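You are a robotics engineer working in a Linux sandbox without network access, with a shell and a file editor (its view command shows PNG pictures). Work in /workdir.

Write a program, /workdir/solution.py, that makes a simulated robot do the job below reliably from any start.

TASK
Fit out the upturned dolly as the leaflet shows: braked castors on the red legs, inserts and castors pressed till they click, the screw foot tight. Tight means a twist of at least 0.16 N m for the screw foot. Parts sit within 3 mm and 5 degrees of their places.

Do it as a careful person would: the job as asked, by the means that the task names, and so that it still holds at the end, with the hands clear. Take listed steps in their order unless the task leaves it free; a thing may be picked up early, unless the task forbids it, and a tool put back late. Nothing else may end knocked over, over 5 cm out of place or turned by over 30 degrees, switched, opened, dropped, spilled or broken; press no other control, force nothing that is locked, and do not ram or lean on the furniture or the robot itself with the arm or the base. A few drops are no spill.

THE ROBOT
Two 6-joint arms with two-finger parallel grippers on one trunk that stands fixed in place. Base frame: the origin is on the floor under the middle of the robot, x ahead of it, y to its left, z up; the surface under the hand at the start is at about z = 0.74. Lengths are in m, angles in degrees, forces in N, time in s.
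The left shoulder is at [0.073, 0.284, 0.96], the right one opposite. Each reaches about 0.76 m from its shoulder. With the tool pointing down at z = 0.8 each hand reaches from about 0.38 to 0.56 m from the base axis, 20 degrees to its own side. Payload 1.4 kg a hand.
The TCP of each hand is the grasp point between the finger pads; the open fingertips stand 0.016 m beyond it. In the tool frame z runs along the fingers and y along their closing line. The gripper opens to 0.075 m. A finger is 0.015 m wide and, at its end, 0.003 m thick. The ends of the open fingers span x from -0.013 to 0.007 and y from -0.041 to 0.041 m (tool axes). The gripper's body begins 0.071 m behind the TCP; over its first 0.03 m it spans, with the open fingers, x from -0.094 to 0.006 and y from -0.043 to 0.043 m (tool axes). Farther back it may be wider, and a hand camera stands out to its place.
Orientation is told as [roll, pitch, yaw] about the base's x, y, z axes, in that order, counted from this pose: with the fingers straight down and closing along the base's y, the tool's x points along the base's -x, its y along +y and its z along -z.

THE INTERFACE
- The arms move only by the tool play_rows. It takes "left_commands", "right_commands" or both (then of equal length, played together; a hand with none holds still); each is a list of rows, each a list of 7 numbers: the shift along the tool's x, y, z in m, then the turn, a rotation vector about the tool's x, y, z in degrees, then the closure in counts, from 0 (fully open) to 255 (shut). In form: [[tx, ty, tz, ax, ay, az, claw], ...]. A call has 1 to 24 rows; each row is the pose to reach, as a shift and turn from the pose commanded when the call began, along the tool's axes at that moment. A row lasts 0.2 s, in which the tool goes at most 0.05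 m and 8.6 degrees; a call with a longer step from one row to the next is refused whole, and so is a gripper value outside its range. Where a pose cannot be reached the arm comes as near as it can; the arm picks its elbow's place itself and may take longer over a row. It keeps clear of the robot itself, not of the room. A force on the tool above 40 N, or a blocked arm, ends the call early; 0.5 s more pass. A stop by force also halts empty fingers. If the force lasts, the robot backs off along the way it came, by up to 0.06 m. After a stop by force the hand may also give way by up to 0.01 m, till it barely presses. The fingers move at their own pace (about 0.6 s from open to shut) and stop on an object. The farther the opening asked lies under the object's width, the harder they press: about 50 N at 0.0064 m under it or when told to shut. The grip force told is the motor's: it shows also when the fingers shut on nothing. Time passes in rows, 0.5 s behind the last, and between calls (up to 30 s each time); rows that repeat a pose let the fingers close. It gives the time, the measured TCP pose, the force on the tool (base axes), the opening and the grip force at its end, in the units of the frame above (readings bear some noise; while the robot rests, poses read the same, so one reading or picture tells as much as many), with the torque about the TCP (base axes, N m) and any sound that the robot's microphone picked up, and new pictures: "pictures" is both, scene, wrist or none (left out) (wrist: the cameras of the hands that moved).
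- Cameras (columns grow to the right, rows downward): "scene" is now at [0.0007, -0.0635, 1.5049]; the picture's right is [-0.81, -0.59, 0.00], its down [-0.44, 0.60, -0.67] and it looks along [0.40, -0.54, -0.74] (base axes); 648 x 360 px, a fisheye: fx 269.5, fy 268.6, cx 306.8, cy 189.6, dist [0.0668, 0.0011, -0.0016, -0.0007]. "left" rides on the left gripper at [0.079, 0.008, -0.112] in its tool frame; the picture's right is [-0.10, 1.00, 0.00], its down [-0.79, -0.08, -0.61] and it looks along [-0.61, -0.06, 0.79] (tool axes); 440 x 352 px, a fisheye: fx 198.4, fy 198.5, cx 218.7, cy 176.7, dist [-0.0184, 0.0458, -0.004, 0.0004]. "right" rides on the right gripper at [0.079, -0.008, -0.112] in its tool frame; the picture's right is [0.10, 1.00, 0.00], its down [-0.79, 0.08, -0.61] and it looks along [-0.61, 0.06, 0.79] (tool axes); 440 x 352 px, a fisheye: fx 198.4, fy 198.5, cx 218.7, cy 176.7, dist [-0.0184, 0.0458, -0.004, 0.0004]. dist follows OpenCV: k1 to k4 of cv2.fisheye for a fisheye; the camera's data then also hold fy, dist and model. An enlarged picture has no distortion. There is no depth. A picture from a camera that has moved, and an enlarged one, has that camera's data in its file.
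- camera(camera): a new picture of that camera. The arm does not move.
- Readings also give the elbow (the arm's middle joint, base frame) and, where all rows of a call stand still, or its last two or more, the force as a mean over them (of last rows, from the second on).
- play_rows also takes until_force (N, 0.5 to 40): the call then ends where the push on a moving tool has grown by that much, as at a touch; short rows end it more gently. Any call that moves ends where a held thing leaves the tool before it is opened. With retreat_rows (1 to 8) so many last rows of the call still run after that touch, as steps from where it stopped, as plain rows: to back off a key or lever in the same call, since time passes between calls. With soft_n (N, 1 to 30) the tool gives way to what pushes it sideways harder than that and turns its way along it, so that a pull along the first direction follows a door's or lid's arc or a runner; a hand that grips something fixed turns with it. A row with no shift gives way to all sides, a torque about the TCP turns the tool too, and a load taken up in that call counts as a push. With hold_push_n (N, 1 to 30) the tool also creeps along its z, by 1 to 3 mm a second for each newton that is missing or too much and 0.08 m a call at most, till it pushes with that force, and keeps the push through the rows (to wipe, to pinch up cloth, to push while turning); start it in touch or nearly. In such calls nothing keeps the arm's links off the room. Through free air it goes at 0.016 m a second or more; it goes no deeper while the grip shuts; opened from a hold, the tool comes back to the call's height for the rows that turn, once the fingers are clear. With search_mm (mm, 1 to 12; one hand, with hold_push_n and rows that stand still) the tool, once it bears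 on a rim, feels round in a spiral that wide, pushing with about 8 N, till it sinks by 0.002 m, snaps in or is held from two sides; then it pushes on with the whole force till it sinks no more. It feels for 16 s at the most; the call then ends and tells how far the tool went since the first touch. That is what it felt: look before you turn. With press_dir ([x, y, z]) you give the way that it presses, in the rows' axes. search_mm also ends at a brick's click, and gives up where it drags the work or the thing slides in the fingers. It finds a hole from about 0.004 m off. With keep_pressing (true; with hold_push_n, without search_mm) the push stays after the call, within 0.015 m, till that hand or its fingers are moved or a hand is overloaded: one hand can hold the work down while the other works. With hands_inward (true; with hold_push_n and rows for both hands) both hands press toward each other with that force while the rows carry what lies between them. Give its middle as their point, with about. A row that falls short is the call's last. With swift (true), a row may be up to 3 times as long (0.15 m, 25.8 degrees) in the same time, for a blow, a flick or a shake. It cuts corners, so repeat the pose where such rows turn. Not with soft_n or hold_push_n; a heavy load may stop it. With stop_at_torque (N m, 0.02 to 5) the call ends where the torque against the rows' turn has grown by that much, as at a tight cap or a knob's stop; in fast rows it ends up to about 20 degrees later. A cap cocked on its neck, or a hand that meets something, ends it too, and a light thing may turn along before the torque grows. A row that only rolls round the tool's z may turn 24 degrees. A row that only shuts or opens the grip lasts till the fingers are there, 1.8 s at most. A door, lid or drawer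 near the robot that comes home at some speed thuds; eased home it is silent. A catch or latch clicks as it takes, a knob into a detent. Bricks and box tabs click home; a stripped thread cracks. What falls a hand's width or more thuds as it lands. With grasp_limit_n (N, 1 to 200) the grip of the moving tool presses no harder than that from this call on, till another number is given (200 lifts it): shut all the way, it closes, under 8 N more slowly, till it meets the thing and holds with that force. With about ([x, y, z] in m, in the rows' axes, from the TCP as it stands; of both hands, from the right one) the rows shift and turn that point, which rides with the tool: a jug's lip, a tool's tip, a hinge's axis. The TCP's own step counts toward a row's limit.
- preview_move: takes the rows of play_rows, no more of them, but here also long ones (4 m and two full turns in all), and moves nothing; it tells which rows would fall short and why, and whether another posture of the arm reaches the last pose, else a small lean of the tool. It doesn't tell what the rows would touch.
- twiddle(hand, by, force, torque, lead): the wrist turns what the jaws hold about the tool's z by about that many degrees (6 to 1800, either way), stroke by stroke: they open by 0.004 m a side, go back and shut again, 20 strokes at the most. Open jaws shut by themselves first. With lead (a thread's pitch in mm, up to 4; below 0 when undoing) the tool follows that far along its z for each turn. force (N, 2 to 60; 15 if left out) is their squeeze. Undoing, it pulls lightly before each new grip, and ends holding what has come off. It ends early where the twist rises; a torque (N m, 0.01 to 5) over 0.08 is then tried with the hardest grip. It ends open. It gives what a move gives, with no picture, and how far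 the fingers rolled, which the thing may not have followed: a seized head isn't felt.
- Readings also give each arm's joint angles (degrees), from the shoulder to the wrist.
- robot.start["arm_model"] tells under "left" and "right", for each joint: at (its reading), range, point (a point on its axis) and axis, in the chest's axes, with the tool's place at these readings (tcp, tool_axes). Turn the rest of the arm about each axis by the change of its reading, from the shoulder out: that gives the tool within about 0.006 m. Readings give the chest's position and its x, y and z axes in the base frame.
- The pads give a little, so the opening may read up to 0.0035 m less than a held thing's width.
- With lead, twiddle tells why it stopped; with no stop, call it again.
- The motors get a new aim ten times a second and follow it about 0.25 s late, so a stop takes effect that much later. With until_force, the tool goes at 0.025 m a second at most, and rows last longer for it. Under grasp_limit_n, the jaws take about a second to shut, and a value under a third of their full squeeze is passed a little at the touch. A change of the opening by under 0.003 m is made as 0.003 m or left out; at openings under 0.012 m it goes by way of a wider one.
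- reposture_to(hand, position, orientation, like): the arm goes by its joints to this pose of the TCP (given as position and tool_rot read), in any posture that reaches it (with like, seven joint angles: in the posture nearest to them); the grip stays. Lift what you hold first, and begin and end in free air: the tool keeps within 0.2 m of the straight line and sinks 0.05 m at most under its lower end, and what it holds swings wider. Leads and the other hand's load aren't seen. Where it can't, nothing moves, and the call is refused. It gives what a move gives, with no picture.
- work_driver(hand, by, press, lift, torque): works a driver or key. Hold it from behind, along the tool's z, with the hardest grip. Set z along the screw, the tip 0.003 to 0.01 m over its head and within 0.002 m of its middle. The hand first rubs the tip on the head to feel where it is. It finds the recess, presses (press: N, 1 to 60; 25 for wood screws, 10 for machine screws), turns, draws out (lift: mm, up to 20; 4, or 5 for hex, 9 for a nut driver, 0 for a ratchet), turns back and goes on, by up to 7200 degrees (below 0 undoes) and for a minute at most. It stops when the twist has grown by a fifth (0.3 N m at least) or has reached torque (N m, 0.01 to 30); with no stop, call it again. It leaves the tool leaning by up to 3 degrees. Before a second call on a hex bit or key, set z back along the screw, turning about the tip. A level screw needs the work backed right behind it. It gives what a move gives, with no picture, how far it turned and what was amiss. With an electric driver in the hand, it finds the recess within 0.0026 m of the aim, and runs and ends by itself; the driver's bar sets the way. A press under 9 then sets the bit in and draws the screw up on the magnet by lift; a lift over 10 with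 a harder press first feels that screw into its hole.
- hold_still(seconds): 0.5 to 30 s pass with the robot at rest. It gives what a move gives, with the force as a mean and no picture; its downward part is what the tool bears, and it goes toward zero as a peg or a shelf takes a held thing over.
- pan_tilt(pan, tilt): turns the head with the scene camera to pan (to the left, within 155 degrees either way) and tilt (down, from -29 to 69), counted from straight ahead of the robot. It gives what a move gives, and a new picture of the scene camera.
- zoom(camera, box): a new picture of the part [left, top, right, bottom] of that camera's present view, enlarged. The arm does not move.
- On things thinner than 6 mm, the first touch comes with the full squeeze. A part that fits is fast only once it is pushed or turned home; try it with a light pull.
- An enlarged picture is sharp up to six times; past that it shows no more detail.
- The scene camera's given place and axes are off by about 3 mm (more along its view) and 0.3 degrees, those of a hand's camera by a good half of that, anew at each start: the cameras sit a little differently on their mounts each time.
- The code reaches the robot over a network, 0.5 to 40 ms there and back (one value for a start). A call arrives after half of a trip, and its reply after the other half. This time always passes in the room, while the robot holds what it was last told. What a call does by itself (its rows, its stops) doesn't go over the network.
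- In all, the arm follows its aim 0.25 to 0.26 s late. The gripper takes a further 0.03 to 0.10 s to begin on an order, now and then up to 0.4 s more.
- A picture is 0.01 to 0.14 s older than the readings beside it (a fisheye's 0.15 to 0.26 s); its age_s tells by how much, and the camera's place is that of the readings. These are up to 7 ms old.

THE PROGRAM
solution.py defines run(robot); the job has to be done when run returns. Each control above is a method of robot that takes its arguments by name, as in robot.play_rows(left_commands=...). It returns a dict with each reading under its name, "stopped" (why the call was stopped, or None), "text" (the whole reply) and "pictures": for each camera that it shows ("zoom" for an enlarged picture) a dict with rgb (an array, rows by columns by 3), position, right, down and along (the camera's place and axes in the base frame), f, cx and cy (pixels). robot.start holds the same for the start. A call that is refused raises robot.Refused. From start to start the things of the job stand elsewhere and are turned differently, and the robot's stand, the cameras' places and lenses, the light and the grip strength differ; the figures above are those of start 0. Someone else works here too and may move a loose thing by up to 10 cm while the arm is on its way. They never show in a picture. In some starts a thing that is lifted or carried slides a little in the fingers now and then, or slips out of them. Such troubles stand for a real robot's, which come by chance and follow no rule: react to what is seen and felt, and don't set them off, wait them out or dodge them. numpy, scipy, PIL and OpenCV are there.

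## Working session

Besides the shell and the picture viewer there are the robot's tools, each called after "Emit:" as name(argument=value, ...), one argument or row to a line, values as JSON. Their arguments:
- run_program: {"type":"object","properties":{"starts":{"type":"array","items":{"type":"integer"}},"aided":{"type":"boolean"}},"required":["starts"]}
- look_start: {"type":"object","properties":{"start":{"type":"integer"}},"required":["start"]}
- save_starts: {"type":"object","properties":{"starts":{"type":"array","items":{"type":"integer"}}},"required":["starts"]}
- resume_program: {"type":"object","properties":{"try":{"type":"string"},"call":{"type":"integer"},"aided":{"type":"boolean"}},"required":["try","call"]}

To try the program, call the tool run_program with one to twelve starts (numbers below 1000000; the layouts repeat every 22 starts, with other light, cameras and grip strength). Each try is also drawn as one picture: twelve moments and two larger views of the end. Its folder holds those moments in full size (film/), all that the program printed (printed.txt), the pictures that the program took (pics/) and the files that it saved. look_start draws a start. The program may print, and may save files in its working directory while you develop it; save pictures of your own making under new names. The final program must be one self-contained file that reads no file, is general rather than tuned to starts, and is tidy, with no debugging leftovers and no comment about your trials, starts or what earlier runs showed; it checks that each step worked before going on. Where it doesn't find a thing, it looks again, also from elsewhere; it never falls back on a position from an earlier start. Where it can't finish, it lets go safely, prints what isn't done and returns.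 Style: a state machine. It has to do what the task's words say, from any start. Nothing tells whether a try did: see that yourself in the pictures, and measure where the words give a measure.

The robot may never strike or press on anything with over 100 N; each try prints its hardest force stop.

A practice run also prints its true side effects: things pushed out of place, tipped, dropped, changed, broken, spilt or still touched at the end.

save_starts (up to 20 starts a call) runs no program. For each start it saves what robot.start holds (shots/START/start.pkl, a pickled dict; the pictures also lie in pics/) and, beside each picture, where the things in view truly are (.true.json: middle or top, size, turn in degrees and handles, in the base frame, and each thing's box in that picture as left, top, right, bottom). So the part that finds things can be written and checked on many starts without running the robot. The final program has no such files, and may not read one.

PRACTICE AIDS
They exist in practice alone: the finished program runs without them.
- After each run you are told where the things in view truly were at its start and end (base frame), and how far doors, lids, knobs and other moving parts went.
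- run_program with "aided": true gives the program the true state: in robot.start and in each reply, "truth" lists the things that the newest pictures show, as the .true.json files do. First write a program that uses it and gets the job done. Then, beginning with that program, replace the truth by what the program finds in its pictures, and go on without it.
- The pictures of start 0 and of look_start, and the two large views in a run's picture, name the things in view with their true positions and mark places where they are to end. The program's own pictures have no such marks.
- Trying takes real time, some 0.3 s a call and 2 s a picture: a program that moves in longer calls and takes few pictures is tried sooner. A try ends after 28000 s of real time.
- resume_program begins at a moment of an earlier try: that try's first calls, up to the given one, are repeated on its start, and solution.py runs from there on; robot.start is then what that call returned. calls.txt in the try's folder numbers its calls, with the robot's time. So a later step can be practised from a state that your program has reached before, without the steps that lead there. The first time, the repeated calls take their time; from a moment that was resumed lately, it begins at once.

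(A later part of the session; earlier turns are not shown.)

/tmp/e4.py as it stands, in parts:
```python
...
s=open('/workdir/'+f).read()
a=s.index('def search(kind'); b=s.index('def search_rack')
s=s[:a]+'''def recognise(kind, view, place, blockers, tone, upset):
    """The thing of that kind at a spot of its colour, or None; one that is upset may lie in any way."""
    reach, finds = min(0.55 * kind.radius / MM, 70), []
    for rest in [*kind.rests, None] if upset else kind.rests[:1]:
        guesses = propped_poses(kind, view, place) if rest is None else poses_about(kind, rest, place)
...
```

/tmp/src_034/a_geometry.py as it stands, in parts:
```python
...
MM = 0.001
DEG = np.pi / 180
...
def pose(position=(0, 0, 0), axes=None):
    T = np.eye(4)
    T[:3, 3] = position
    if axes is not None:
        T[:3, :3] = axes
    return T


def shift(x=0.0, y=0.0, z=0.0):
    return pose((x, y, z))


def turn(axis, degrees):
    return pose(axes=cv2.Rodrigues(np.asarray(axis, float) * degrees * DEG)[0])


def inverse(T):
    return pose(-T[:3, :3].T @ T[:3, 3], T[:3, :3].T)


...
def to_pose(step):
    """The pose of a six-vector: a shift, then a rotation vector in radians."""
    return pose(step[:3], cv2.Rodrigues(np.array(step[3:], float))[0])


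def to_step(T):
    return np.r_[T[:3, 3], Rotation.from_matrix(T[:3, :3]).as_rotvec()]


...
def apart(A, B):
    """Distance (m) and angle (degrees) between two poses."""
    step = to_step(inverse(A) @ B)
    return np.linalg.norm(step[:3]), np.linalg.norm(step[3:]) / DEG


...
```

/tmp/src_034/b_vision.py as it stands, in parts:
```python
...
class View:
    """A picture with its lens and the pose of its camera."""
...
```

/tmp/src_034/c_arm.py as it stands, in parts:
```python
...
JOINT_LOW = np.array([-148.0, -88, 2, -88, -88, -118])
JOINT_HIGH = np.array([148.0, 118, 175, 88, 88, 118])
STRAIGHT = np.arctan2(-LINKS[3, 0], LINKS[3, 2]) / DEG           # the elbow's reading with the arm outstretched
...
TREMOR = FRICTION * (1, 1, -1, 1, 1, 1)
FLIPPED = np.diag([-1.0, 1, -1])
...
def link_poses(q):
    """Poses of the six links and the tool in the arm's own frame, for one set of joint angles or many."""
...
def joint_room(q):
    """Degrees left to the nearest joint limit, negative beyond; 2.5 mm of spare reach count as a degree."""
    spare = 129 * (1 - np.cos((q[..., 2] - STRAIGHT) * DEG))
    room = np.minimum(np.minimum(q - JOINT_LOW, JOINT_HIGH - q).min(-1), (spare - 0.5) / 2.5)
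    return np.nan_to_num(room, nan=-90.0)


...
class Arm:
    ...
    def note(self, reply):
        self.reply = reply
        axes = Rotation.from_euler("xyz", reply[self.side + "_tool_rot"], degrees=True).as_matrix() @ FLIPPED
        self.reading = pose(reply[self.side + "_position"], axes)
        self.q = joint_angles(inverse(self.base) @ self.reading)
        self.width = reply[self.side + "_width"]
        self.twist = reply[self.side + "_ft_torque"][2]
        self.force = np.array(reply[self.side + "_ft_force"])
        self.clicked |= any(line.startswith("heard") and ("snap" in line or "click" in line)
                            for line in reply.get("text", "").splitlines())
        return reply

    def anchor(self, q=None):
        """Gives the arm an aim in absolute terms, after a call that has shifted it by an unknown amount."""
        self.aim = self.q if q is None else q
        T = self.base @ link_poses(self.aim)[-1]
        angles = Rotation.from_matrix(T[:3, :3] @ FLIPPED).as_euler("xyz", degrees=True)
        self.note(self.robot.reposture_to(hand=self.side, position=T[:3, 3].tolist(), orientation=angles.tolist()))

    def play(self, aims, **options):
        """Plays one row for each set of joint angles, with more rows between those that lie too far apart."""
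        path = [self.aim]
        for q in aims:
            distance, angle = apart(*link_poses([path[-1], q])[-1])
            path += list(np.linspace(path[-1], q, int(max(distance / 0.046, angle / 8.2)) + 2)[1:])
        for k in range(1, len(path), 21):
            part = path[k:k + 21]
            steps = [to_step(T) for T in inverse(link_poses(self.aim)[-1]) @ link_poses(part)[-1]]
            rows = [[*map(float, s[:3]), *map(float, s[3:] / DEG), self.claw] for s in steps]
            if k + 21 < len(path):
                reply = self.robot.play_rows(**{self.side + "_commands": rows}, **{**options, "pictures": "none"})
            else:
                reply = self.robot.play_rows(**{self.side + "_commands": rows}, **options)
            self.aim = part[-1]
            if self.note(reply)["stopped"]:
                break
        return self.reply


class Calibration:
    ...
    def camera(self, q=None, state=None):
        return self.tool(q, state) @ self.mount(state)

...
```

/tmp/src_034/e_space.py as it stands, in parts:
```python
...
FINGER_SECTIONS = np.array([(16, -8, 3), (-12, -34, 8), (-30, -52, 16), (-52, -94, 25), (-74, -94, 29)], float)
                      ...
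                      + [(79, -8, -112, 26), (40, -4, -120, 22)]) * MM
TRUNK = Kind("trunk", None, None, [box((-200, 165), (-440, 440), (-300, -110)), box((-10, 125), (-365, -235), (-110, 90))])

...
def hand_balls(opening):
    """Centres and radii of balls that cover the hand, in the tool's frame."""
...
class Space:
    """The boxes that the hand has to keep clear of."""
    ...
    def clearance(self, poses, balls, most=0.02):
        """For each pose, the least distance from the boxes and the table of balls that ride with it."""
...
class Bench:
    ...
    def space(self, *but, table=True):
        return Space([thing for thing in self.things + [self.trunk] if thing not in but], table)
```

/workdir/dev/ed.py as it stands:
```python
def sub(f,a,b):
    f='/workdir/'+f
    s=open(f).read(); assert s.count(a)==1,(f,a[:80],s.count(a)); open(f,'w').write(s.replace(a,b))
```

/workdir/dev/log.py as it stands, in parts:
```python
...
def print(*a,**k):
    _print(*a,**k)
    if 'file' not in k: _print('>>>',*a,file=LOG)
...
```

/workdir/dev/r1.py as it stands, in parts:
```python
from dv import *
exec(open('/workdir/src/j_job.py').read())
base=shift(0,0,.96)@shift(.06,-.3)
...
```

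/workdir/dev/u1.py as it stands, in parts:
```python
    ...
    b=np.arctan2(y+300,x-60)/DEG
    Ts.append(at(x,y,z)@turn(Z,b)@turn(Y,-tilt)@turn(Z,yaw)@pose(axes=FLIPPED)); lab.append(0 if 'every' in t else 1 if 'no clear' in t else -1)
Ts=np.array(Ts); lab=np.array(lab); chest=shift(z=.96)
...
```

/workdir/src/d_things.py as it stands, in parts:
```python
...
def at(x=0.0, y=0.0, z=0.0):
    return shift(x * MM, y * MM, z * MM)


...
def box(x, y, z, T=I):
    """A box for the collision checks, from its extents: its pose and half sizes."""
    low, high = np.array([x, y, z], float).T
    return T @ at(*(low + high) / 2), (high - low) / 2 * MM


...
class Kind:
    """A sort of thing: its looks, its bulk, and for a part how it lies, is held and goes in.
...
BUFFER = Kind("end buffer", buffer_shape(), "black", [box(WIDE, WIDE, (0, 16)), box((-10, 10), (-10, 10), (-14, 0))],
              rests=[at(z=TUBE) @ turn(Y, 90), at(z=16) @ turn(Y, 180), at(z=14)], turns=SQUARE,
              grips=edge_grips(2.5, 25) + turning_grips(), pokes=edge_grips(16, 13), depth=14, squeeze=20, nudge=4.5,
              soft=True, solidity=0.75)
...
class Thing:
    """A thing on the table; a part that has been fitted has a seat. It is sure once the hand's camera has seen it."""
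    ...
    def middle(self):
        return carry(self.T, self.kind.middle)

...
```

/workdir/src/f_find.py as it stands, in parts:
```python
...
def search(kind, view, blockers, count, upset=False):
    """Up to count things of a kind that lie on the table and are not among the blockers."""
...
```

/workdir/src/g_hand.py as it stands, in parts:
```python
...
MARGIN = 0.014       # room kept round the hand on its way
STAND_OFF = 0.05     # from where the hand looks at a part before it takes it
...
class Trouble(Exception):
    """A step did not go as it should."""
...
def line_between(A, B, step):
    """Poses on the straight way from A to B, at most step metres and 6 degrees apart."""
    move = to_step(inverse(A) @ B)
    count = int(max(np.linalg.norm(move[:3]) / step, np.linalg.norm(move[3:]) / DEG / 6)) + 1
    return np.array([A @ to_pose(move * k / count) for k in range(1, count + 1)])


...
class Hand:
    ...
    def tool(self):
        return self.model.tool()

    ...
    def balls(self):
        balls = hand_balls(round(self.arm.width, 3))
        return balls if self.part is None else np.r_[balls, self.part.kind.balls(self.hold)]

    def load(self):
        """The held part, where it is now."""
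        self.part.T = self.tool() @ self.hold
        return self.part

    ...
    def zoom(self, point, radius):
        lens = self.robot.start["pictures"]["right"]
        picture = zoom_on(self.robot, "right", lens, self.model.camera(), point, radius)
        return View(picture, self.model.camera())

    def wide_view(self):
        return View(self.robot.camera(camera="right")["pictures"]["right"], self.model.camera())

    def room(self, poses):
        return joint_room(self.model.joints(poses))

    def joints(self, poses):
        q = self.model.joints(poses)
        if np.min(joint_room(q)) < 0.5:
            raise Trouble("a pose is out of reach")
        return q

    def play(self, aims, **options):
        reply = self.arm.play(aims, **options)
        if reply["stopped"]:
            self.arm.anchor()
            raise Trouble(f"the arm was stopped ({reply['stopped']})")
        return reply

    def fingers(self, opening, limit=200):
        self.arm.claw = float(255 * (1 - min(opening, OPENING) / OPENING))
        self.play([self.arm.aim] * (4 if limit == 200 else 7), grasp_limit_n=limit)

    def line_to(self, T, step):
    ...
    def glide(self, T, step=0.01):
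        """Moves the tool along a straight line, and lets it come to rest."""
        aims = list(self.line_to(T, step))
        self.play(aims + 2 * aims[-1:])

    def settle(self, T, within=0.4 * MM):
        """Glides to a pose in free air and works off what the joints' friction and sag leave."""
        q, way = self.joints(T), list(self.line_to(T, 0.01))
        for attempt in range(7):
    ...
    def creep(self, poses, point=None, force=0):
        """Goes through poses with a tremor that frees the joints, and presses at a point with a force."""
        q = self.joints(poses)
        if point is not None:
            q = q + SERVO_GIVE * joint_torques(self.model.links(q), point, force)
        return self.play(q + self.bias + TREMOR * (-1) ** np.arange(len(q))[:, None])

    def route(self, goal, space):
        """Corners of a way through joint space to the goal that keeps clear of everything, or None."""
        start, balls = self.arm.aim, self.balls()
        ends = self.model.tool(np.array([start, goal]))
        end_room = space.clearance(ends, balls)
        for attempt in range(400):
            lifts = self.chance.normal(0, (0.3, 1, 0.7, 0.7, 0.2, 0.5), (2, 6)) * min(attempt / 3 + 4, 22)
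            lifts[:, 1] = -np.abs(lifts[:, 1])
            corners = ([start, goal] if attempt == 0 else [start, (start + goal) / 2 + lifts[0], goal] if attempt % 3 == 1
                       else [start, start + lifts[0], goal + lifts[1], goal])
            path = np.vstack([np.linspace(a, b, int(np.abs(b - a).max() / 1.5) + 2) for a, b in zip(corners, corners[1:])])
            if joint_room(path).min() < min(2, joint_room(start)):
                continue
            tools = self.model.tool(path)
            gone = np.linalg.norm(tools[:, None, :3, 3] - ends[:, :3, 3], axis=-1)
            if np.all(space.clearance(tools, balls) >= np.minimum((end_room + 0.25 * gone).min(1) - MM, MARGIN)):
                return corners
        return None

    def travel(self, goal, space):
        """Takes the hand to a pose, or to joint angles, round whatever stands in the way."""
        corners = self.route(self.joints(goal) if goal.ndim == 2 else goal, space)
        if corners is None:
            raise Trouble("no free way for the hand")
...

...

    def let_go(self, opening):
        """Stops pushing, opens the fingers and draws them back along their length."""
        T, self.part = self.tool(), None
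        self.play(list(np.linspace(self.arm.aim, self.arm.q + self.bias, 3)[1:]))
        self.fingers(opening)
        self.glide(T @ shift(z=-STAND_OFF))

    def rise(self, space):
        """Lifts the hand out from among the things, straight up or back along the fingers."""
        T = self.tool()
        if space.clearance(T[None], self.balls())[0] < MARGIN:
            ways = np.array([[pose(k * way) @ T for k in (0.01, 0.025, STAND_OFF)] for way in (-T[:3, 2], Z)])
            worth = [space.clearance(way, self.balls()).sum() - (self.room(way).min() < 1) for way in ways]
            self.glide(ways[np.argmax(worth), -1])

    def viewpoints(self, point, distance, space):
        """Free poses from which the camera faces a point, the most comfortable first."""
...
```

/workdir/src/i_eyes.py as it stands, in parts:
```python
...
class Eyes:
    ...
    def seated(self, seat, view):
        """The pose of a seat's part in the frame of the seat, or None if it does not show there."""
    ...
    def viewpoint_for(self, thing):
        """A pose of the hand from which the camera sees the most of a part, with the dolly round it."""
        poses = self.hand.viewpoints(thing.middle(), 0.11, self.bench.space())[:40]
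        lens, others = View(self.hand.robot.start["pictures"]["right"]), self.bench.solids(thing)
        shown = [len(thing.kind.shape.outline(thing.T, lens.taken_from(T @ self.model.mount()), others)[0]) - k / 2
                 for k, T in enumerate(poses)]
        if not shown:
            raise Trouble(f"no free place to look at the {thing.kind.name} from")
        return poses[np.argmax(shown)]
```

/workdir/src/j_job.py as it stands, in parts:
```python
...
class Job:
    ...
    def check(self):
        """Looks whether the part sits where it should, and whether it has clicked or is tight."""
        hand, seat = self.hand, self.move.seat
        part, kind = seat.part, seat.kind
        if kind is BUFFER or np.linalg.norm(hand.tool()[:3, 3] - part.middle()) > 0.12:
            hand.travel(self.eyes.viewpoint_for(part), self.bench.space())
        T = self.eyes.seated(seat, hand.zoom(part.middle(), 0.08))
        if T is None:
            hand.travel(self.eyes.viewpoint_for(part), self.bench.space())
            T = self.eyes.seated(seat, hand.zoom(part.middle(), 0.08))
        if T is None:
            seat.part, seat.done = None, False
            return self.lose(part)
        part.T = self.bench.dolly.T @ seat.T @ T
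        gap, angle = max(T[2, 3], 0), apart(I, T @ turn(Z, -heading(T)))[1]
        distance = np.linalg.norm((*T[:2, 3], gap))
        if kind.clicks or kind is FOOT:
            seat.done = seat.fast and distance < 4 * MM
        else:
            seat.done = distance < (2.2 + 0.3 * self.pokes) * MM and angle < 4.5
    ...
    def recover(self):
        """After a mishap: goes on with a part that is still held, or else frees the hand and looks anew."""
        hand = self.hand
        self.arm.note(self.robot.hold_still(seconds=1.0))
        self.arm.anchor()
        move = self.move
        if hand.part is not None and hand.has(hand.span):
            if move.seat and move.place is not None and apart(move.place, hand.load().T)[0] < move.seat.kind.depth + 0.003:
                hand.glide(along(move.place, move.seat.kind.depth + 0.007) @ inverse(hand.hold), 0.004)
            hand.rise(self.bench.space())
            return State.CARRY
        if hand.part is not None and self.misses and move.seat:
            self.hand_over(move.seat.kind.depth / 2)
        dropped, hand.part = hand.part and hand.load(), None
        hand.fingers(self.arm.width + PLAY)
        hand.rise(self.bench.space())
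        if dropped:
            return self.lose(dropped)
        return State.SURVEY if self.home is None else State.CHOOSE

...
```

```bash
cd /workdir/dev; cp -r ../src old/src_036; (python p1.py 0 1 2 3 4 5 6 7 8 9 > /tmp/before_a.txt 2>&1 &  python p1.py 10 11 12 13 14 15 16 17 18 19 > /tmp/before_b.txt 2>&1; wait); cat /tmp/before_a.txt /tmp/before_b.txt | cut -c1-260
```

```text
0 1 31s max 7.2 b29/10 (b78/0) b37/10 | SLIDE40 (b114/15) b27/10 (b158/30) b42/20 | f0/0 | r0/0 r0/0 r61/0 (r99/30) r0/0 | i0/0 i0/0 i0/0 i15/0 | c0/0 c0/0 | c0/0 c60/15 |
1 1 27s max 6.4 b37/10 (b104/0) b47/10 | SLIDE25 b150/40 (b186/47) b40/20 | f0/0 | r0/0 r0/0 r1/0 (r99/30) r0/0 | i0/0 i0/0 i63/15 (i107/30) i7/0 | c0/0 c12/0 | c0/0 c67/15 |
2 1 34s max 7.1 b20/10 (b53/0) b13/0 | SLIDE33 (b141/30) b41/20 (i87/15) (b218/40) b79/30 | f0/0 | r0/0 r0/0 r7/0 (r103/30) r3/0 | i0/0 i0/0 i0/0 i26/0 | c0/0 c0/0 | c0/0 c59/15 |
3 1 32s max 5.8 (b53/0) b13/0 b145/40 | (i40/0) SLIDE40 b91/30 (b104/15) b34/10 | f0/0 | r0/0 r0/0 r0/0 (r116/30) r0/0 | i0/0 i0/0 i0/0 (i114/30) i14/0 | c0/0 c0/0 | c0/0 c59/15 |
4 1 52s max 12.6 (b41/0) b1/0 (b160/30) b60/10 | SLIDE40 (b179/30) b79/30 (b232/40) b112/30 | f0/0 | r0/0 r0/0 r50/0 (r112/30) r12/0 | i0/0 i0/0 i59/15 i69/15 | c0/0 c0/0 | c0/0 c59/15 |
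5 1 36s max 7.1 b39/20 (i41/0) (b53/0) b13/0 | SLIDE33 b94/30 (b149/15) b79/30 | f0/0 | r0/0 r0/0 r0/0 (r100/30) r0/0 | i0/0 i0/0 i0/0 i85/15 | c0/0 c0/0 | c0/0 c60/15 |
6 1 49s max 13.7 b69/20 (i40/0) (b109/15) b39/10 | SLIDE25 (b116/15) b41/20 (b181/30) b81/30 | f0/0 | r0/0 r0/0 (r117/30) r0/0 (r135/40) r0/0 | i0/0 i0/0 i0/0 (i107/30) i7/0 | c0/0 c0/0 | c0/0 c59/15 |
7 1 32s max 6.3 b25/10 (i40/0) (b40/0) b0/0 | (b126/15) b39/20 (b146/30) b46/20 | f0/0 | r0/0 r0/0 r6/0 (r99/30) r0/0 | i0/0 i0/0 i0/0 (i132/45) i0/0 | c0/0 c59/15 | c0/0 c119/30 |
8 1 31s max 7.2 b26/10 (i40/0) (b48/0) b8/0 | SLIDE25 b79/30 (b121/15) b40/20 | f0/0 | r0/0 r0/0 r0/0 r14/0 | i0/0 i0/0 i9/0 i59/15 | c0/0 c0/0 | c0/0 c59/15 |
9 1 52s max 13.4 (b40/0) b0/0 (i70/15) b36/10 | SLIDE40 (b80/0) b40/20 (b160/30) b46/20 | f0/0 | r0/0 r0/0 (r120/40) r0/0 (r166/40) r1/0 | i0/0 i0/0 i0/0 i15/0 | c0/0 c0/0 | c0/0 c59/15 |
10 1 31s max 7.0 b39/20 (b53/0) b13/0 | SLIDE33 (b80/0) b40/20 (i40/0) (b219/40) b79/30 | f0/0 | r0/0 r0/0 r25/0 (r108/30) r0/0 | i0/0 i0/0 i0/0 i10/0 | c0/0 c0/0 | c0/0 c60/15 |
11 1 49s max 14.9 b32/10 (b77/0) b37/10 | SLIDE33 (b172/0) b130/40 (b251/30) b138/40 | f0/0 | r0/0 r0/0 r0/0 (r99/30) r0/0 | i0/0 i0/0 i0/0 i83/15 | c0/0 c0/0 | c0/0 c59/15 |
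12 1 35s max 7.5 b51/20 (i40/0) (b40/0) b0/0 | SLIDE40 (b123/15) b39/20 b150/40 | f0/0 | r0/0 r0/0 r39/0 (r99/30) r0/0 | i0/0 i0/0 i0/0 i28/0 | c0/0 c0/0 | c0/0 c59/15 |
13 1 32s max 7.4 (i40/0) b9/0 (i70/15) (b53/0) b13/0 | SLIDE40 b138/40 (b144/30) b39/20 | f0/0 | r0/0 r0/0 r0/0 (r111/30) r0/0 | i0/0 i0/0 i9/0 i74/15 | c0/0 c0/0 | c0/0 c59/15 |
14 1 35s max 6.8 b25/10 (i40/0) (b55/0) b15/0 | SLIDE40 (b87/0) b40/20 (b143/30) b43/20 | f0/0 | r0/0 r0/0 r0/0 (r100/30) r0/0 | i0/0 i0/0 i3/0 (i120/30) i14/0 | c0/0 c0/0 | c0/0 c59/15 |
15 1 37s max 7.7 b29/10 (i54/0) (b54/0) b13/0 | SLIDE33 (b147/30) b39/20 (b202/30) b81/30 | f0/0 | r0/0 r0/0 r0/0 (r108/30) r0/0 | i0/0 i0/0 i0/0 i72/15 | c0/0 c0/0 | c0/0 c60/15 |
16 1 34s max 6.9 b50/20 (i40/0) (b40/0) b0/0 | SLIDE40 (b62/0) b20/10 b93/30 | f0/0 | r0/0 r0/0 r26/0 (r99/30) r0/0 | i0/0 i0/0 i8/0 i77/15 | c0/0 c0/0 | c0/0 c59/15 |
17 1 33s max 8.4 b43/20 (i40/0) (b40/0) b0/0 | SLIDE25 (b111/15) b39/20 (b158/30) b40/20 | f0/0 | r0/0 r0/0 r0/0 (r100/30) r0/0 | i0/0 i0/0 i2/0 i33/0 | c0/0 c0/0 | c0/0 c60/15 |
18 1 31s max 7.0 b47/0 b60/10 | SLIDE25 (b90/0) b39/20 (b180/30) b42/20 | f0/0 | r0/0 r0/0 r0/0 (r108/30) r0/0 | i0/0 i0/0 i8/0 (i107/30) i7/0 | c0/0 c0/0 | c0/0 c59/15 |
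19 1 44s max 8.0 (i47/0) (b53/0) b13/0 (i40/0) b48/10 | SLIDE25 b79/30 (b139/30) b39/20 | f0/0 | r0/0 r0/0 r0/0 (r135/40) r0/0 | i0/0 i0/0 i0/0 i72/15 | c0/0 c0/0 | c0/0 c60/15 |
```

```bash
cd /workdir/dev; python - <<'E'
from ed import sub
sub('src/c_arm.py','JOINT_HIGH = np.array([148.0, 118, 175, 88, 88, 118])','JOINT_HIGH = np.array([148.0, 118, 175, 82, 88, 118])\nWRIST_LEAD = 39    # degrees by which the wrist can bend farther than the elbow')
sub('src/c_arm.py','''    room = np.minimum(np.minimum(q - JOINT_LOW, JOINT_HIGH - q).min(-1), (spare - 0.5) / 2.5)
''','''    room = np.min([np.minimum(q - JOINT_LOW, JOINT_HIGH - q).min(-1), (spare - 4) / 2.5,
                   (WRIST_LEAD + q[..., 2] - q[..., 3]) / 2], axis=0)
''')
sub('src/c_arm.py','''        self.force = np.array(reply[self.side + "_ft_force"])
        self.clicked |= any(line.startswith("heard") and ("snap" in line or "click" in line)
                            for line in reply.get("text", "").splitlines())
''','''        self.force = np.array(reply[self.side + "_ft_force"])
        lines = reply.get("text", "").splitlines()
        self.clicked |= any(line.startswith("heard") and ("snap" in line or "click" in line) for line in lines)
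        self.hindrance = reply.get("stopped") or next((line for line in lines if "out of reach" in line), None)
''')
sub('src/c_arm.py','''    def anchor(self, q=None):
        """Gives the arm an aim in absolute terms, after a call that has shifted it by an unknown amount."""
        self.aim = self.q if q is None else q
        T = self.base @ link_poses(self.aim)[-1]
        angles = Rotation.from_matrix(T[:3, :3] @ FLIPPED).as_euler("xyz", degrees=True)
        self.note(self.robot.reposture_to(hand=self.side, position=T[:3, 3].tolist(), orientation=angles.tolist()))
''','''    def anchor(self):
        """Aims the arm at where it stands, after a call that has shifted its aim by an unknown amount."""
        self.aim = self.q
        position, orientation, like = (list(self.reply[f"{self.side}_{name}"])
                                       for name in ("position", "tool_rot", "joint angles"))
        self.note(self.robot.reposture_to(hand=self.side, position=position, orientation=orientation, like=like))
''')
sub('src/c_arm.py','''            self.aim = part[-1]
            if self.note(reply)["stopped"]:
                break
        return self.reply
''','''            self.aim = part[-1]
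            self.note(reply)
            if self.hindrance:
                break
''')
sub('src/g_hand.py','''    def joints(self, poses):
        q = self.model.joints(poses)
        if np.min(joint_room(q)) < 0.5:
            raise Trouble("a pose is out of reach")
        return q

    def play(self, aims, **options):
        reply = self.arm.play(aims, **options)
        if reply["stopped"]:
            self.arm.anchor()
            raise Trouble(f"the arm was stopped ({reply['stopped']})")
        return reply
''','''    def joints(self, poses):
        q = self.model.joints(poses)
        if np.min(joint_room(q)) < min(0.5, joint_room(self.arm.aim) - 0.5):
            raise Trouble("a pose is out of reach")
        return q

    def play(self, aims, **options):
        self.arm.play(aims, **options)
        hindrance = self.arm.hindrance
        if hindrance:
            self.arm.anchor()
            raise Trouble(f"the arm was stopped ({hindrance})")

    def relax(self):
        """Stops pushing on whatever the hand touches."""
        self.play(list(np.linspace(self.arm.aim, self.arm.q + self.bias, 3)[1:]))
''')
sub('src/g_hand.py','''        return self.play(q + self.bias + TREMOR''','''        self.play(q + self.bias + TREMOR''')
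sub('src/g_hand.py','''    def wide_view(self):
        return View(self.robot.camera(camera="right")["pictures"]["right"], self.model.camera())

''','')
sub('src/g_hand.py','''            if joint_room(path).min() < min(2, joint_room(start)):''','''            if joint_room(path).min() < min(2, *joint_room(path[[0, -1]])):''')
sub('src/g_hand.py','''        self.play(aims + 2 * aims[-1:])

    def reach_for''','''        self.play(aims + 2 * aims[-1:])
        if np.abs(self.arm.q - self.arm.aim).max() > 4:
            raise Trouble("something holds the arm back")

    def reach_for''')
sub('src/g_hand.py','''        self.play(list(np.linspace(self.arm.aim, self.arm.q + self.bias, 3)[1:]))
        self.fingers(opening)
        self.glide(T @ shift(z=-STAND_OFF))
''','''        self.relax()
        self.fingers(opening)
        self.glide(self.reachable(T, T @ shift(z=-STAND_OFF)))
''')
sub('src/g_hand.py','''    def rise(self, space):
        """Lifts the hand out from among the things, straight up or back along the fingers."""
        T = self.tool()
        if space.clearance(T[None], self.balls())[0] < MARGIN:
            ways = np.array([[pose(k * way) @ T for k in (0.01, 0.025, STAND_OFF)] for way in (-T[:3, 2], Z)])
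            worth = [space.clearance(way, self.balls()).sum() - (self.room(way).min() < 1) for way in ways]
            self.glide(ways[np.argmax(worth), -1])
''','''    def rise(self, space):
        """Lifts the hand out from among the things, straight up or back along the fingers."""
        T = self.tool()
        if space.clearance(T[None], self.balls())[0] < MARGIN:
            goals = [self.reachable(T, pose(STAND_OFF * way) @ T) for way in (-T[:3, 2], Z)]
            self.glide(max(goals, key=lambda goal: space.clearance(line_between(T, goal, 0.012), self.balls()).mean()))
''')
sub('src/g_hand.py','''    def let_go(self, opening):''','''    def reachable(self, A, B):
        """The farthest pose on the straight way from A to B that the arm can follow."""
        way = np.concatenate([[A], line_between(A, B, 0.005)])
        return way[np.cumprod(self.room(way[1:]) > 1).sum()]

    def let_go(self, opening):''')
sub('src/e_space.py','box((-200, 165), (-440, 440), (-300, -110))','box((-200, 175), (-440, 440), (-300, -105))')
sub('src/j_job.py','''        self.arm.note(self.robot.hold_still(seconds=1.0))
        self.arm.anchor()
''','''        self.arm.note(self.robot.hold_still(seconds=1.0))
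        hand.relax()
''')
sub('src/j_job.py','''        if kind is BUFFER or np.linalg.norm(hand.tool()[:3, 3] - part.middle()) > 0.12:
            hand.travel(self.eyes.viewpoint_for(part), self.bench.space())
        T = self.eyes.seated(seat, hand.zoom(part.middle(), 0.08))
        if T is None:
            hand.travel(self.eyes.viewpoint_for(part), self.bench.space())
            T = self.eyes.seated(seat, hand.zoom(part.middle(), 0.08))
        if T is None:
''','''        for look in range(3):
            if look or kind is BUFFER or np.linalg.norm(hand.tool()[:3, 3] - part.middle()) > 0.12:
                hand.travel(self.eyes.viewpoint_for(part), self.bench.space())
            T = self.eyes.seated(seat, hand.zoom(part.middle(), 0.08))
            if T is not None and not (seat.fast and np.linalg.norm(T[:3, 3]) > 4 * MM):
                break
        if T is None:
            seat.fast = False
''')
sub('src/i_eyes.py','''        """A pose of the hand from which the camera sees the most of a part, with the dolly round it."""
        poses = self.hand.viewpoints(thing.middle(), 0.11, self.bench.space())[:40]
''','''        """Another pose of the hand, from which the camera sees the most of a part, with the dolly round it."""
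        poses = self.hand.viewpoints(thing.middle(), 0.11, self.bench.space())[:40]
        poses = [T for T in poses if apart(T, self.hand.tool())[1] > 15 or apart(T, self.hand.tool())[0] > 0.03]
''')
E
grep -n "\.reply\|\.force" ../src/*.py | cut -c1-160
(python p1.py 0 1 2 3 4 5 6 7 8 9 > /tmp/after_a.txt 2>&1 &  python p1.py 10 11 12 13 14 15 16 17 18 19 > /tmp/after_b.txt 2>&1; wait); cat /tmp/after_a.txt /tmp/after_b.txt | cut -c1-260
```

```text
../src/c_arm.py:91:        self.reply = reply
../src/c_arm.py:97:        self.force = np.array(reply[self.side + "_ft_force"])
../src/c_arm.py:106:        position, orientation, like = (list(self.reply[f"{self.side}_{name}"])
0 1 39s max 12.6 b32/10 (b78/0) b37/10 | SLIDE40 (b127/30) b27/10 (b162/40) b42/20 | f0/0 | r0/0 r0/0 (r101/30) r0/0 FAIL bumper ring['red corner 2'] | i0/0 i0/0 i0/0 i60/15 | c0/0 c9/0 | c0/0 c60/15 |
1 1 45s max 11.4 b39/20 (b117/15) b47/10 | SLIDE25 (b181/40) b39/20 (b189/47) b40/20 | f0/0 | r0/0 r0/0 (r99/30) r0/0 FAIL bumper ring['red corner 2'] | i0/0 i0/0 i65/15 (i115/30) i15/0 | c0/0 c59/15 | c0/0 c70/15 |
2 1 43s max 12.7 b20/10 (b57/0) b17/0 | SLIDE33 (b141/30) b41/20 (i99/30) (b221/40) b79/30 | f0/0 | r0/0 r0/0 (r101/30) r0/0 (r157/40) r3/0 | i0/0 i0/0 i0/0 i64/15 | c0/0 c9/0 | c0/0 c59/15 |
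3 1 33s max 5.3 (b57/0) b17/0 b145/40 | (i40/0) SLIDE40 b94/30 (b104/15) b34/10 | f0/0 | r0/0 r0/0 r0/0 (r117/30) r0/0 | i0/0 i0/0 i0/0 i120/30 | c0/0 c9/0 | c0/0 c59/15 |
4 1 73s max 14.0 (b41/0) b1/0 (b160/30) b60/10 | SLIDE40 (b179/30) b79/30 (b235/40) b112/30 | f0/0 | r0/0 r0/0 (r99/30) r0/0 (r201/40) r29/0 | i0/0 i0/0 i59/15 i71/15 | c0/0 c9/0 | c0/0 c59/15 |
5 1 39s max 7.7 b39/20 (i41/0) (b57/0) b17/0 | SLIDE33 b97/30 (b149/15) b79/30 | f0/0 | r0/0 r0/0 r24/0 (r100/30) r0/0 | i0/0 i0/0 i0/0 i88/15 | c0/0 c9/0 | c0/0 c60/15 |
6 1 47s max 10.2 b72/20 (i40/0) (b109/15) b39/10 | SLIDE25 (b119/15) b41/20 (b181/30) b81/30 | f0/0 | r0/0 r0/0 (r120/40) r0/0 FAIL bumper ring['red corner 2'] | i0/0 i0/0 i0/0 (i115/30) i15/0 | c0/0 c9/0 | c0/0 c59/15 |
7 1 37s max 8.7 b27/10 (i40/0) (b40/0) b0/0 | (b139/30) b39/20 (b146/30) b46/20 | f0/0 | r0/0 r0/0 (r99/30) r0/0 FAIL bumper ring['red corner 2'] | i0/0 i0/0 i0/0 (i142/45) i6/0 | c0/0 c59/15 | c0/0 c119/30 |
8 1 27s max 6.2 b29/10 (i40/0) (b48/0) b8/0 | SLIDE25 b79/30 (b124/15) b40/20 | f0/0 | r0/0 r0/0 r14/0 r69/15 | i0/0 i0/0 i12/0 i59/15 | c0/0 c9/0 | c0/0 c59/15 |
9 1 40s max 10.2 (b40/0) b0/0 (i70/15) b39/20 | SLIDE40 (b80/0) b40/20 (b163/30) b46/20 | f0/0 | r0/0 r0/0 (r122/40) r0/0 FAIL bumper ring['red corner 2'] | i0/0 i0/0 i0/0 i59/15 | c0/0 c9/0 | c0/0 c59/15 |
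10 1 41s max 11.9 b39/20 (b57/0) b17/0 | SLIDE33 (b80/0) b40/20 (i40/0) (b215/40) b79/30 | f0/0 | r0/0 r0/0 (r111/30) r0/0 FAIL bumper ring['red corner 2'] | i0/0 i0/0 i0/0 i60/15 | c0/0 c9/0 | c0/0 c60/15 |
11 1 52s max 16.6 b35/10 (b77/0) b37/10 | SLIDE33 (b175/0) b130/40 (b254/30) b138/40 | f0/0 | r0/0 r0/0 r31/0 (r99/30) r0/0 | i0/0 i0/0 i1/0 i86/15 | c0/0 c9/0 | c0/0 c59/15 |
12 1 41s max 10.4 b51/20 (i40/0) (b40/0) b0/0 | SLIDE40 (b126/15) b39/20 b153/40 | f0/0 | r0/0 r0/0 (r99/30) r0/0 FAIL bumper ring['red corner 2'] | i0/0 i0/0 i2/0 i68/15 | c0/0 c9/0 | c0/0 c59/15 |
13 1 35s max 7.5 (i40/0) b12/0 (i72/15) (b57/0) b17/0 | SLIDE40 b141/40 (b147/30) b39/20 | f0/0 | r0/0 r0/0 r0/0 (r114/30) r0/0 | i0/0 i0/0 i13/0 i77/15 | c0/0 c9/0 | c0/0 c59/15 |
14 1 37s max 7.5 b27/10 (i40/0) (b55/0) b15/0 | SLIDE40 (b87/0) b40/20 (b143/30) b43/20 | f0/0 | r0/0 r0/0 r21/0 (r100/30) r0/0 | i0/0 i0/0 i6/0 i129/30 | c0/0 c9/0 | c0/0 c59/15 |
15 1 39s max 7.8 b32/10 (i69/15) (b58/0) b17/0 | SLIDE33 (b150/30) b39/20 (b205/30) b81/30 | f0/0 | r0/0 r0/0 r0/0 (r111/30) r0/0 | i0/0 i0/0 i0/0 i75/15 | c0/0 c9/0 | c0/0 c60/15 |
16 1 58s max 15.7 b53/20 (i40/0) (b40/0) b0/0 | SLIDE40 (b65/0) b20/10 b96/30 | f0/0 | r0/0 r0/0 (r99/30) r0/0 (r177/40) r0/0 | i0/0 i0/0 i10/0 i119/30 | c0/0 c14/0 | c0/0 c59/15 |
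17 1 34s max 7.0 b46/20 (i40/0) (b41/0) b0/0 | SLIDE25 (b114/15) b39/20 (b182/40) b40/20 | f0/0 | r0/0 r0/0 r9/0 (r100/30) r0/0 | i0/0 i0/0 i5/0 i46/0 | c0/0 c9/0 | c0/0 c60/15 |
18 1 28s max 6.4 b47/0 b60/10 | SLIDE25 (b93/0) b39/20 (b183/30) b42/20 | f0/0 | r0/0 r0/0 r3/0 (r111/30) r0/0 | i0/0 i0/0 i8/0 (i115/30) i15/0 | c0/0 c9/0 | c0/0 c59/15 |
19 1 65s max 16.8 (i47/0) (b57/0) b17/0 (i40/0) b48/10 | SLIDE25 b79/30 (b139/30) b39/20 | f0/0 | r0/0 r0/0 (r138/40) r0/0 (r168/40) r1/0 | i0/0 i0/0 i0/0 i75/15 | c0/0 c15/0 | c0/0 c60/15 |
```

```bash
cd /workdir/dev; cat > u2.py <<'E'
from dv import *
import re
o=pickle.load(open('/workdir/runs/037_start18/probe.pkl','rb'))
base=shift(.06,-.3,.96); here=base@link_poses([50,10,100,60,0,0])[-1]
free=[];stop=[];info=[]
for x,y,z,yaw,tilt,q,t in o:
    b=np.arctan2(y+300,x-60)/DEG
    T=at(x,y,z)@turn(Z,b)@turn(Y,-tilt)@turn(Z,yaw)@pose(axes=FLIPPED)
    if 'every' in t: free.append(T); continue
    sh=float(re.search(r'short by ([\d.]+)',t).group(1)); s=to_step(inverse(here)@T)
    stop.append(here@to_pose(s*(1-sh/np.linalg.norm(s[:3])))); info.append((x,y,z,yaw,tilt))
free=np.array(free); stop=np.array(stop); chest=shift(z=.96)
B=hand_balls(.075); res=[]
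for x in range(130,185,5):
  for top in range(-190,-90,10):
    for x2 in (95,110,125):
     for low in (-110,-80,-50):
      K=Kind('t',None,None,[box((-200,x),(-440,440),(-300,top)),box((-10,x2),(-365,-235),(low,90))])
      S=Space([Thing(K,chest)],False); c=S.clearance(stop,B,.1)*1e3; f=S.clearance(free,B,.1)*1e3
      m=np.percentile(c,98)
      res.append((int((f<m).sum()),round(c.std(),1),round(m,1),round(c.mean(),1),x,top,x2,low))
for r in sorted(res)[:8]: print(r)
for r in sorted(res,key=lambda r:r[1])[:5]: print(r)
E
python u2.py
```

```text
(69, np.float64(9.9), np.float64(0.2), np.float64(-9.4), 165, -100, 125, -50)
(69, np.float64(10.0), np.float64(0.2), np.float64(-9.5), 165, -100, 125, -80)
(69, np.float64(10.1), np.float64(0.2), np.float64(-9.6), 165, -100, 125, -110)
(73, np.float64(10.1), np.float64(11.7), np.float64(2.3), 155, -110, 110, -50)
(73, np.float64(10.2), np.float64(11.7), np.float64(2.2), 155, -110, 110, -110)
(73, np.float64(10.2), np.float64(11.7), np.float64(2.2), 155, -110, 110, -80)
(74, np.float64(8.7), np.float64(-1.6), np.float64(-11.3), 170, -100, 125, -50)
(74, np.float64(8.9), np.float64(-1.6), np.float64(-11.4), 170, -100, 125, -110)
(80, np.float64(6.9), np.float64(-4.7), np.float64(-15.2), 180, -100, 125, -50)
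(149, np.float64(7.0), np.float64(9.2), np.float64(-9.4), 175, -100, 110, -110)
(149, np.float64(7.0), np.float64(9.2), np.float64(-9.4), 175, -100, 110, -80)
(149, np.float64(7.0), np.float64(9.2), np.float64(-9.4), 175, -100, 110, -50)
(80, np.float64(7.0), np.float64(-4.7), np.float64(-15.4), 180, -100, 125, -110)
```

```bash
cd /workdir/dev; cat > u3.py <<'E'
exec(open('u2.py').read().split('B=hand_balls')[0])
from scipy.optimize import differential_evolution
# boxes: deck (x<x0, z<top), column ; hand: capsule-like spheres
def sd(P,x0,top):
    d=np.stack([P[...,0]-x0,P[...,2]-top],-1); return np.linalg.norm(np.maximum(d,0),axis=-1)+np.minimum(d.max(-1),0)
B=hand_balls(.075)
def pts(T,B): return B[:,:3]@np.swapaxes(T[:,:3,:3],1,2)+T[:,None,:3,3]
keep=np.array([i[1]>=-200 for i in info]); st=stop[keep]
groups={'fingers':B[:-66],'body':B[-66:-6],'wrist':B[-6:-2],'cam':B[-2:]}
PS={k:pts(st,g) for k,g in groups.items()}; PF={k:pts(free,g) for k,g in groups.items()}
def ev(v):
    x0,top=v[:2]
    c=np.array([(sd(PS[k],x0,top)-g[:,3]).min(1)-m for (k,g),m in zip(groups.items(),v[2:])]); f=np.array([(sd(PF[k],x0,top)-g[:,3]).min(1)-m for (k,g),m in zip(groups.items(),v[2:])])
    return c,f
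def loss(v):
    c,f=ev(v); return np.abs(c.min(0)).mean()+np.maximum(-f.min(0),0).mean()
r=differential_evolution(loss,[(.1,.2),(.75,.9)]+[(-.04,.05)]*4,seed=0,maxiter=40,popsize=10)
c,f=ev(r.x); print(r.x*1e3,r.fun*1e3,np.percentile(c.min(0)*1e3,[0,5,25,50,75,95,100]).round(1),np.bincount(c.argmin(0)),np.sort(f.min(0))[:10].round(3))
E
time python u3.py
```

```text
[171.7871 869.3702  -9.2906 -11.6867 -29.2491 -24.401 ] 2.1303245682011154 [-4.5 -1.6 -0.5  0.1  0.8  2.5 43.2] [121   0   0  20] [-0.03  -0.03  -0.027 -0.018 -0.016 -0.007 -0.006 -0.005 -0.004 -0.004]
real	0m37.026s
user	0m32.939s
sys	0m4.950s
```

```bash
cd /workdir/dev; cat > u4.py <<'E'
exec(open('u2.py').read().split('B=hand_balls')[0])
P=np.array([(x,s*(37.5+t),z) for z,b,t in FINGER_SECTIONS for x in (b,7) for s in(-1,1)])*MM
def cl(T,x0,top,w):
    p=P@np.swapaxes(T[:,:3,:3],1,2)+T[:,None,:3,3]
    d=np.stack([p[...,0]-x0,p[...,2]-top,np.abs(p[...,1])-w],-1); return (np.linalg.norm(np.maximum(d,0),axis=-1)+np.minimum(d.max(-1),0)).min(1)*1e3
c=cl(stop,.1625,.86,.44); f=cl(free,.1625,.86,.44)
for y in (-500,-400,-300,-200,-100,0,100):
    m=np.array([i[1]==y for i in info]); print(y,np.sort(c[m]).round().astype(int).tolist())
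print([(i,round(v)) for i,v in zip(info,c) if v>6 and i[1]>=-200])
print([((T[:3,3]*1e3).round().tolist(),round(v)) for T,v in zip(free,f) if v<0])
print([(a[:5]) for a in o if a[1]<=-400 and 'no clear' in a[6]])
E
python u4.py
```

```text
-500 [0, 1, 1, 2, 3, 3, 3, 4, 5, 6, 17, 31, 32, 34, 38, 40, 40, 42, 48, 50, 50, 51, 51, 52, 53, 56, 56, 60, 60, 60, 65, 66, 68, 73, 75, 76, 83, 83, 85, 96]
-400 [-5, -2, -1, -1, 1, 2, 2, 3, 3, 3, 3, 4, 21, 23, 23, 26, 40, 41, 41, 41, 43, 44, 47, 49, 51, 53, 55, 56, 57, 65, 67, 68, 75, 79, 94]
-300 [-1, -1, 0, 1, 1, 2, 2, 2, 4, 7, 9, 12, 14, 17, 20, 25, 26, 30, 31, 36, 41, 44, 45, 54, 63, 66, 71, 83]
-200 [-2, -2, -1, 0, 0, 0, 0, 0, 0, 1, 1, 1, 1, 2, 2, 2, 2, 3, 3, 6, 12, 23, 23, 28, 33, 43, 47, 47, 51, 63]
-100 [-1, -1, -1, 0, 0, 0, 0, 0, 0, 0, 1, 1, 1, 1, 1, 2, 2, 2, 2, 2, 3, 3, 3, 3, 3, 3, 4, 4, 5, 5, 12, 16, 16, 40, 64, 83]
0 [-1, -1, -1, 0, 0, 0, 0, 0, 0, 1, 1, 1, 1, 1, 1, 1, 1, 1, 1, 2, 2, 2, 2, 2, 3, 3, 3, 4, 4, 4, 6, 7, 8, 10, 34, 60, 85]
100 [-5, -2, -1, 0, 0, 0, 0, 0, 0, 0, 0, 1, 1, 1, 1, 1, 2, 2, 3, 3, 3, 3, 3, 3, 3, 4, 4, 4, 4, 5, 5, 5, 6, 6, 13, 32, 57, 82]
[((250, -200, 760, 0, 30), 23), ((250, -100, 760, 0, 30), 16), ((280, -200, 760, 0, 30), 47), ((190, -100, 760, -60, 30), 12), ((190, 0, 760, -60, 30), 8), ((220, -100, 760, -60, 30), 40), ((220, 0, 760, -60, 30), 34), ((220, 100, 760, -60, 30), 32), ((250, -200, 760, -60, 30), 43), ((250, -100, 760, -60, 30), 64), ((250, 0, 760, -60, 30), 60), ((250, 100, 760, -60, 30), 57), ((280, -200, 760, -60, 30), 63), ((280, -100, 760, -60, 30), 83), ((280, 0, 760, -60, 30), 85), ((280, 100, 760, -60, 30), 82), ((220, 0, 760, 60, 0), 7), ((250, -200, 800, 0, 30), 23), ((250, -100, 800, 0, 30), 16), ((280, -200, 800, 0, 30), 51), ((220, -200, 800, 60, 30), 6), ((250, 0, 800, 60, 30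), 10), ((250, 100, 800, 60, 30), 13), ((160, -200, 880, 0, 0), 12), ((160, -200, 880, 0, 30), 28), ((190, -200, 880, 0, 30), 33), ((220, -200, 880, 0, 30), 47)]
[([220.0, 0.0, 760.0], -4), ([220.0, -300.0, 760.0], -4), ([220.0, -300.0, 760.0], -4), ([250.0, -100.0, 760.0], -3), ([250.0, -200.0, 760.0], -7), ([280.0, 0.0, 760.0], -2), ([280.0, 100.0, 760.0], -5), ([220.0, -300.0, 800.0], 0), ([250.0, -300.0, 800.0], -2), ([220.0, -300.0, 800.0], 0), ([220.0, -400.0, 800.0], -4), ([250.0, -300.0, 800.0], -2), ([250.0, -200.0, 800.0], -5), ([280.0, 0.0, 800.0], -1), ([280.0, 100.0, 800.0], -1), ([160.0, -100.0, 880.0], -1)]
[(160, -400, 760, 0, 0), (190, -400, 760, 0, 0), (160, -500, 760, 0, 30), (190, -500, 760, 0, 30), (220, -500, 760, 0, 30), (250, -500, 760, 0, 30), (250, -400, 760, 0, 30), (280, -500, 760, 0, 30), (280, -400, 760, 0, 30), (160, -400, 760, -60, 0), (190, -400, 760, -60, 0), (220, -400, 760, -60, 0), (160, -500, 760, -60, 30), (190, -500, 760, -60, 30), (250, -400, 760, -60, 30), (160, -400, 760, 60, 0), (190, -400, 760, 60, 0), (160, -500, 760, 60, 30), (250, -400, 760, 60, 30), (280, -400, 760, 60, 30), (160, -400, 800, 0, 0), (190, -400, 800, 0, 0), (160, -500, 800, 0, 30), (190, -500, 800, 0, 30), (220, -500, 800, 0, 30), (220, -400, 800, 0, 30), (250, -500, 800, 0, 30), (250, -400, 800, 0, 30), (280, -500, 800, 0, 30), (280, -400, 800, 0, 30), (160, -400, 800, -60, 0), (190, -400, 800, -60, 0), (220, -400, 800, -60, 0), (220, -400, 800, -60, 30), (250, -400, 800, -60, 30), (160, -400, 800, 60, 0), (190, -400, 800, 60, 0), (160, -500, 800, 60, 30), (160, -400, 880, 0, 0), (160, -400, 880, 0, 30), (190, -400, 880, 0, 30), (220, -400, 880, 0, 30), (160, -400, 880, -60, 30), (190, -400, 880, -60, 30), (160, -400, 880, 60, 30)]
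```

```bash
cd /workdir/dev; cat > u5.py <<'E'
exec(open('u2.py').read().split('B=hand_balls')[0])
goal=[];lab=[]
for x,y,z,yaw,tilt,q,t in o:
    b=np.arctan2(y+300,x-60)/DEG
    goal.append(at(x,y,z)@turn(Z,b)@turn(Y,-tilt)@turn(Z,yaw)@pose(axes=FLIPPED)); lab.append('no clear' in t)
goal=np.array(goal); lab=np.array(lab); res=[]
for k in (.3,.5,.7,1):
 for x in (160,163,166):
  for x2 in (125,135,145,155):
    for hw in (55,65,75):
      K=Kind('t',None,None,[box((-200,x),(-440,440),(-300,-100)),box((-10,x2),(-300-hw,-300+hw),(-110,90))])
      S=Space([Thing(K,chest)],False); c=S.clearance(goal,hand_balls(.075)*(1,1,1,k),.03)*1e3
      res.append((int(((c>3)&lab).sum()),int(((c<=3)&~lab).sum()),k,x,x2,hw))
      if (k,x,x2,hw)==(.5,163,135,65): print(res[-1],[(o[i][:5],round(c[i])) for i in np.flatnonzero((c>3)&lab)])
for m in (0,1,2,4,8): print(min([r for r in res if r[0]<=m],key=lambda r:r[1],default=None))
E
python u5.py
```

```text
(3, 78, 0.5, 163, 135, 65) [((280, -500, 760, 0, 30), 7), ((280, -300, 760, -60, 30), 8), ((280, -500, 800, 0, 30), 7)]
(0, 76, 0.7, 163, 125, 55)
(0, 76, 0.7, 163, 125, 55)
(0, 76, 0.7, 163, 125, 55)
(4, 38, 0.3, 163, 125, 55)
(6, 34, 0.3, 160, 125, 55)
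```

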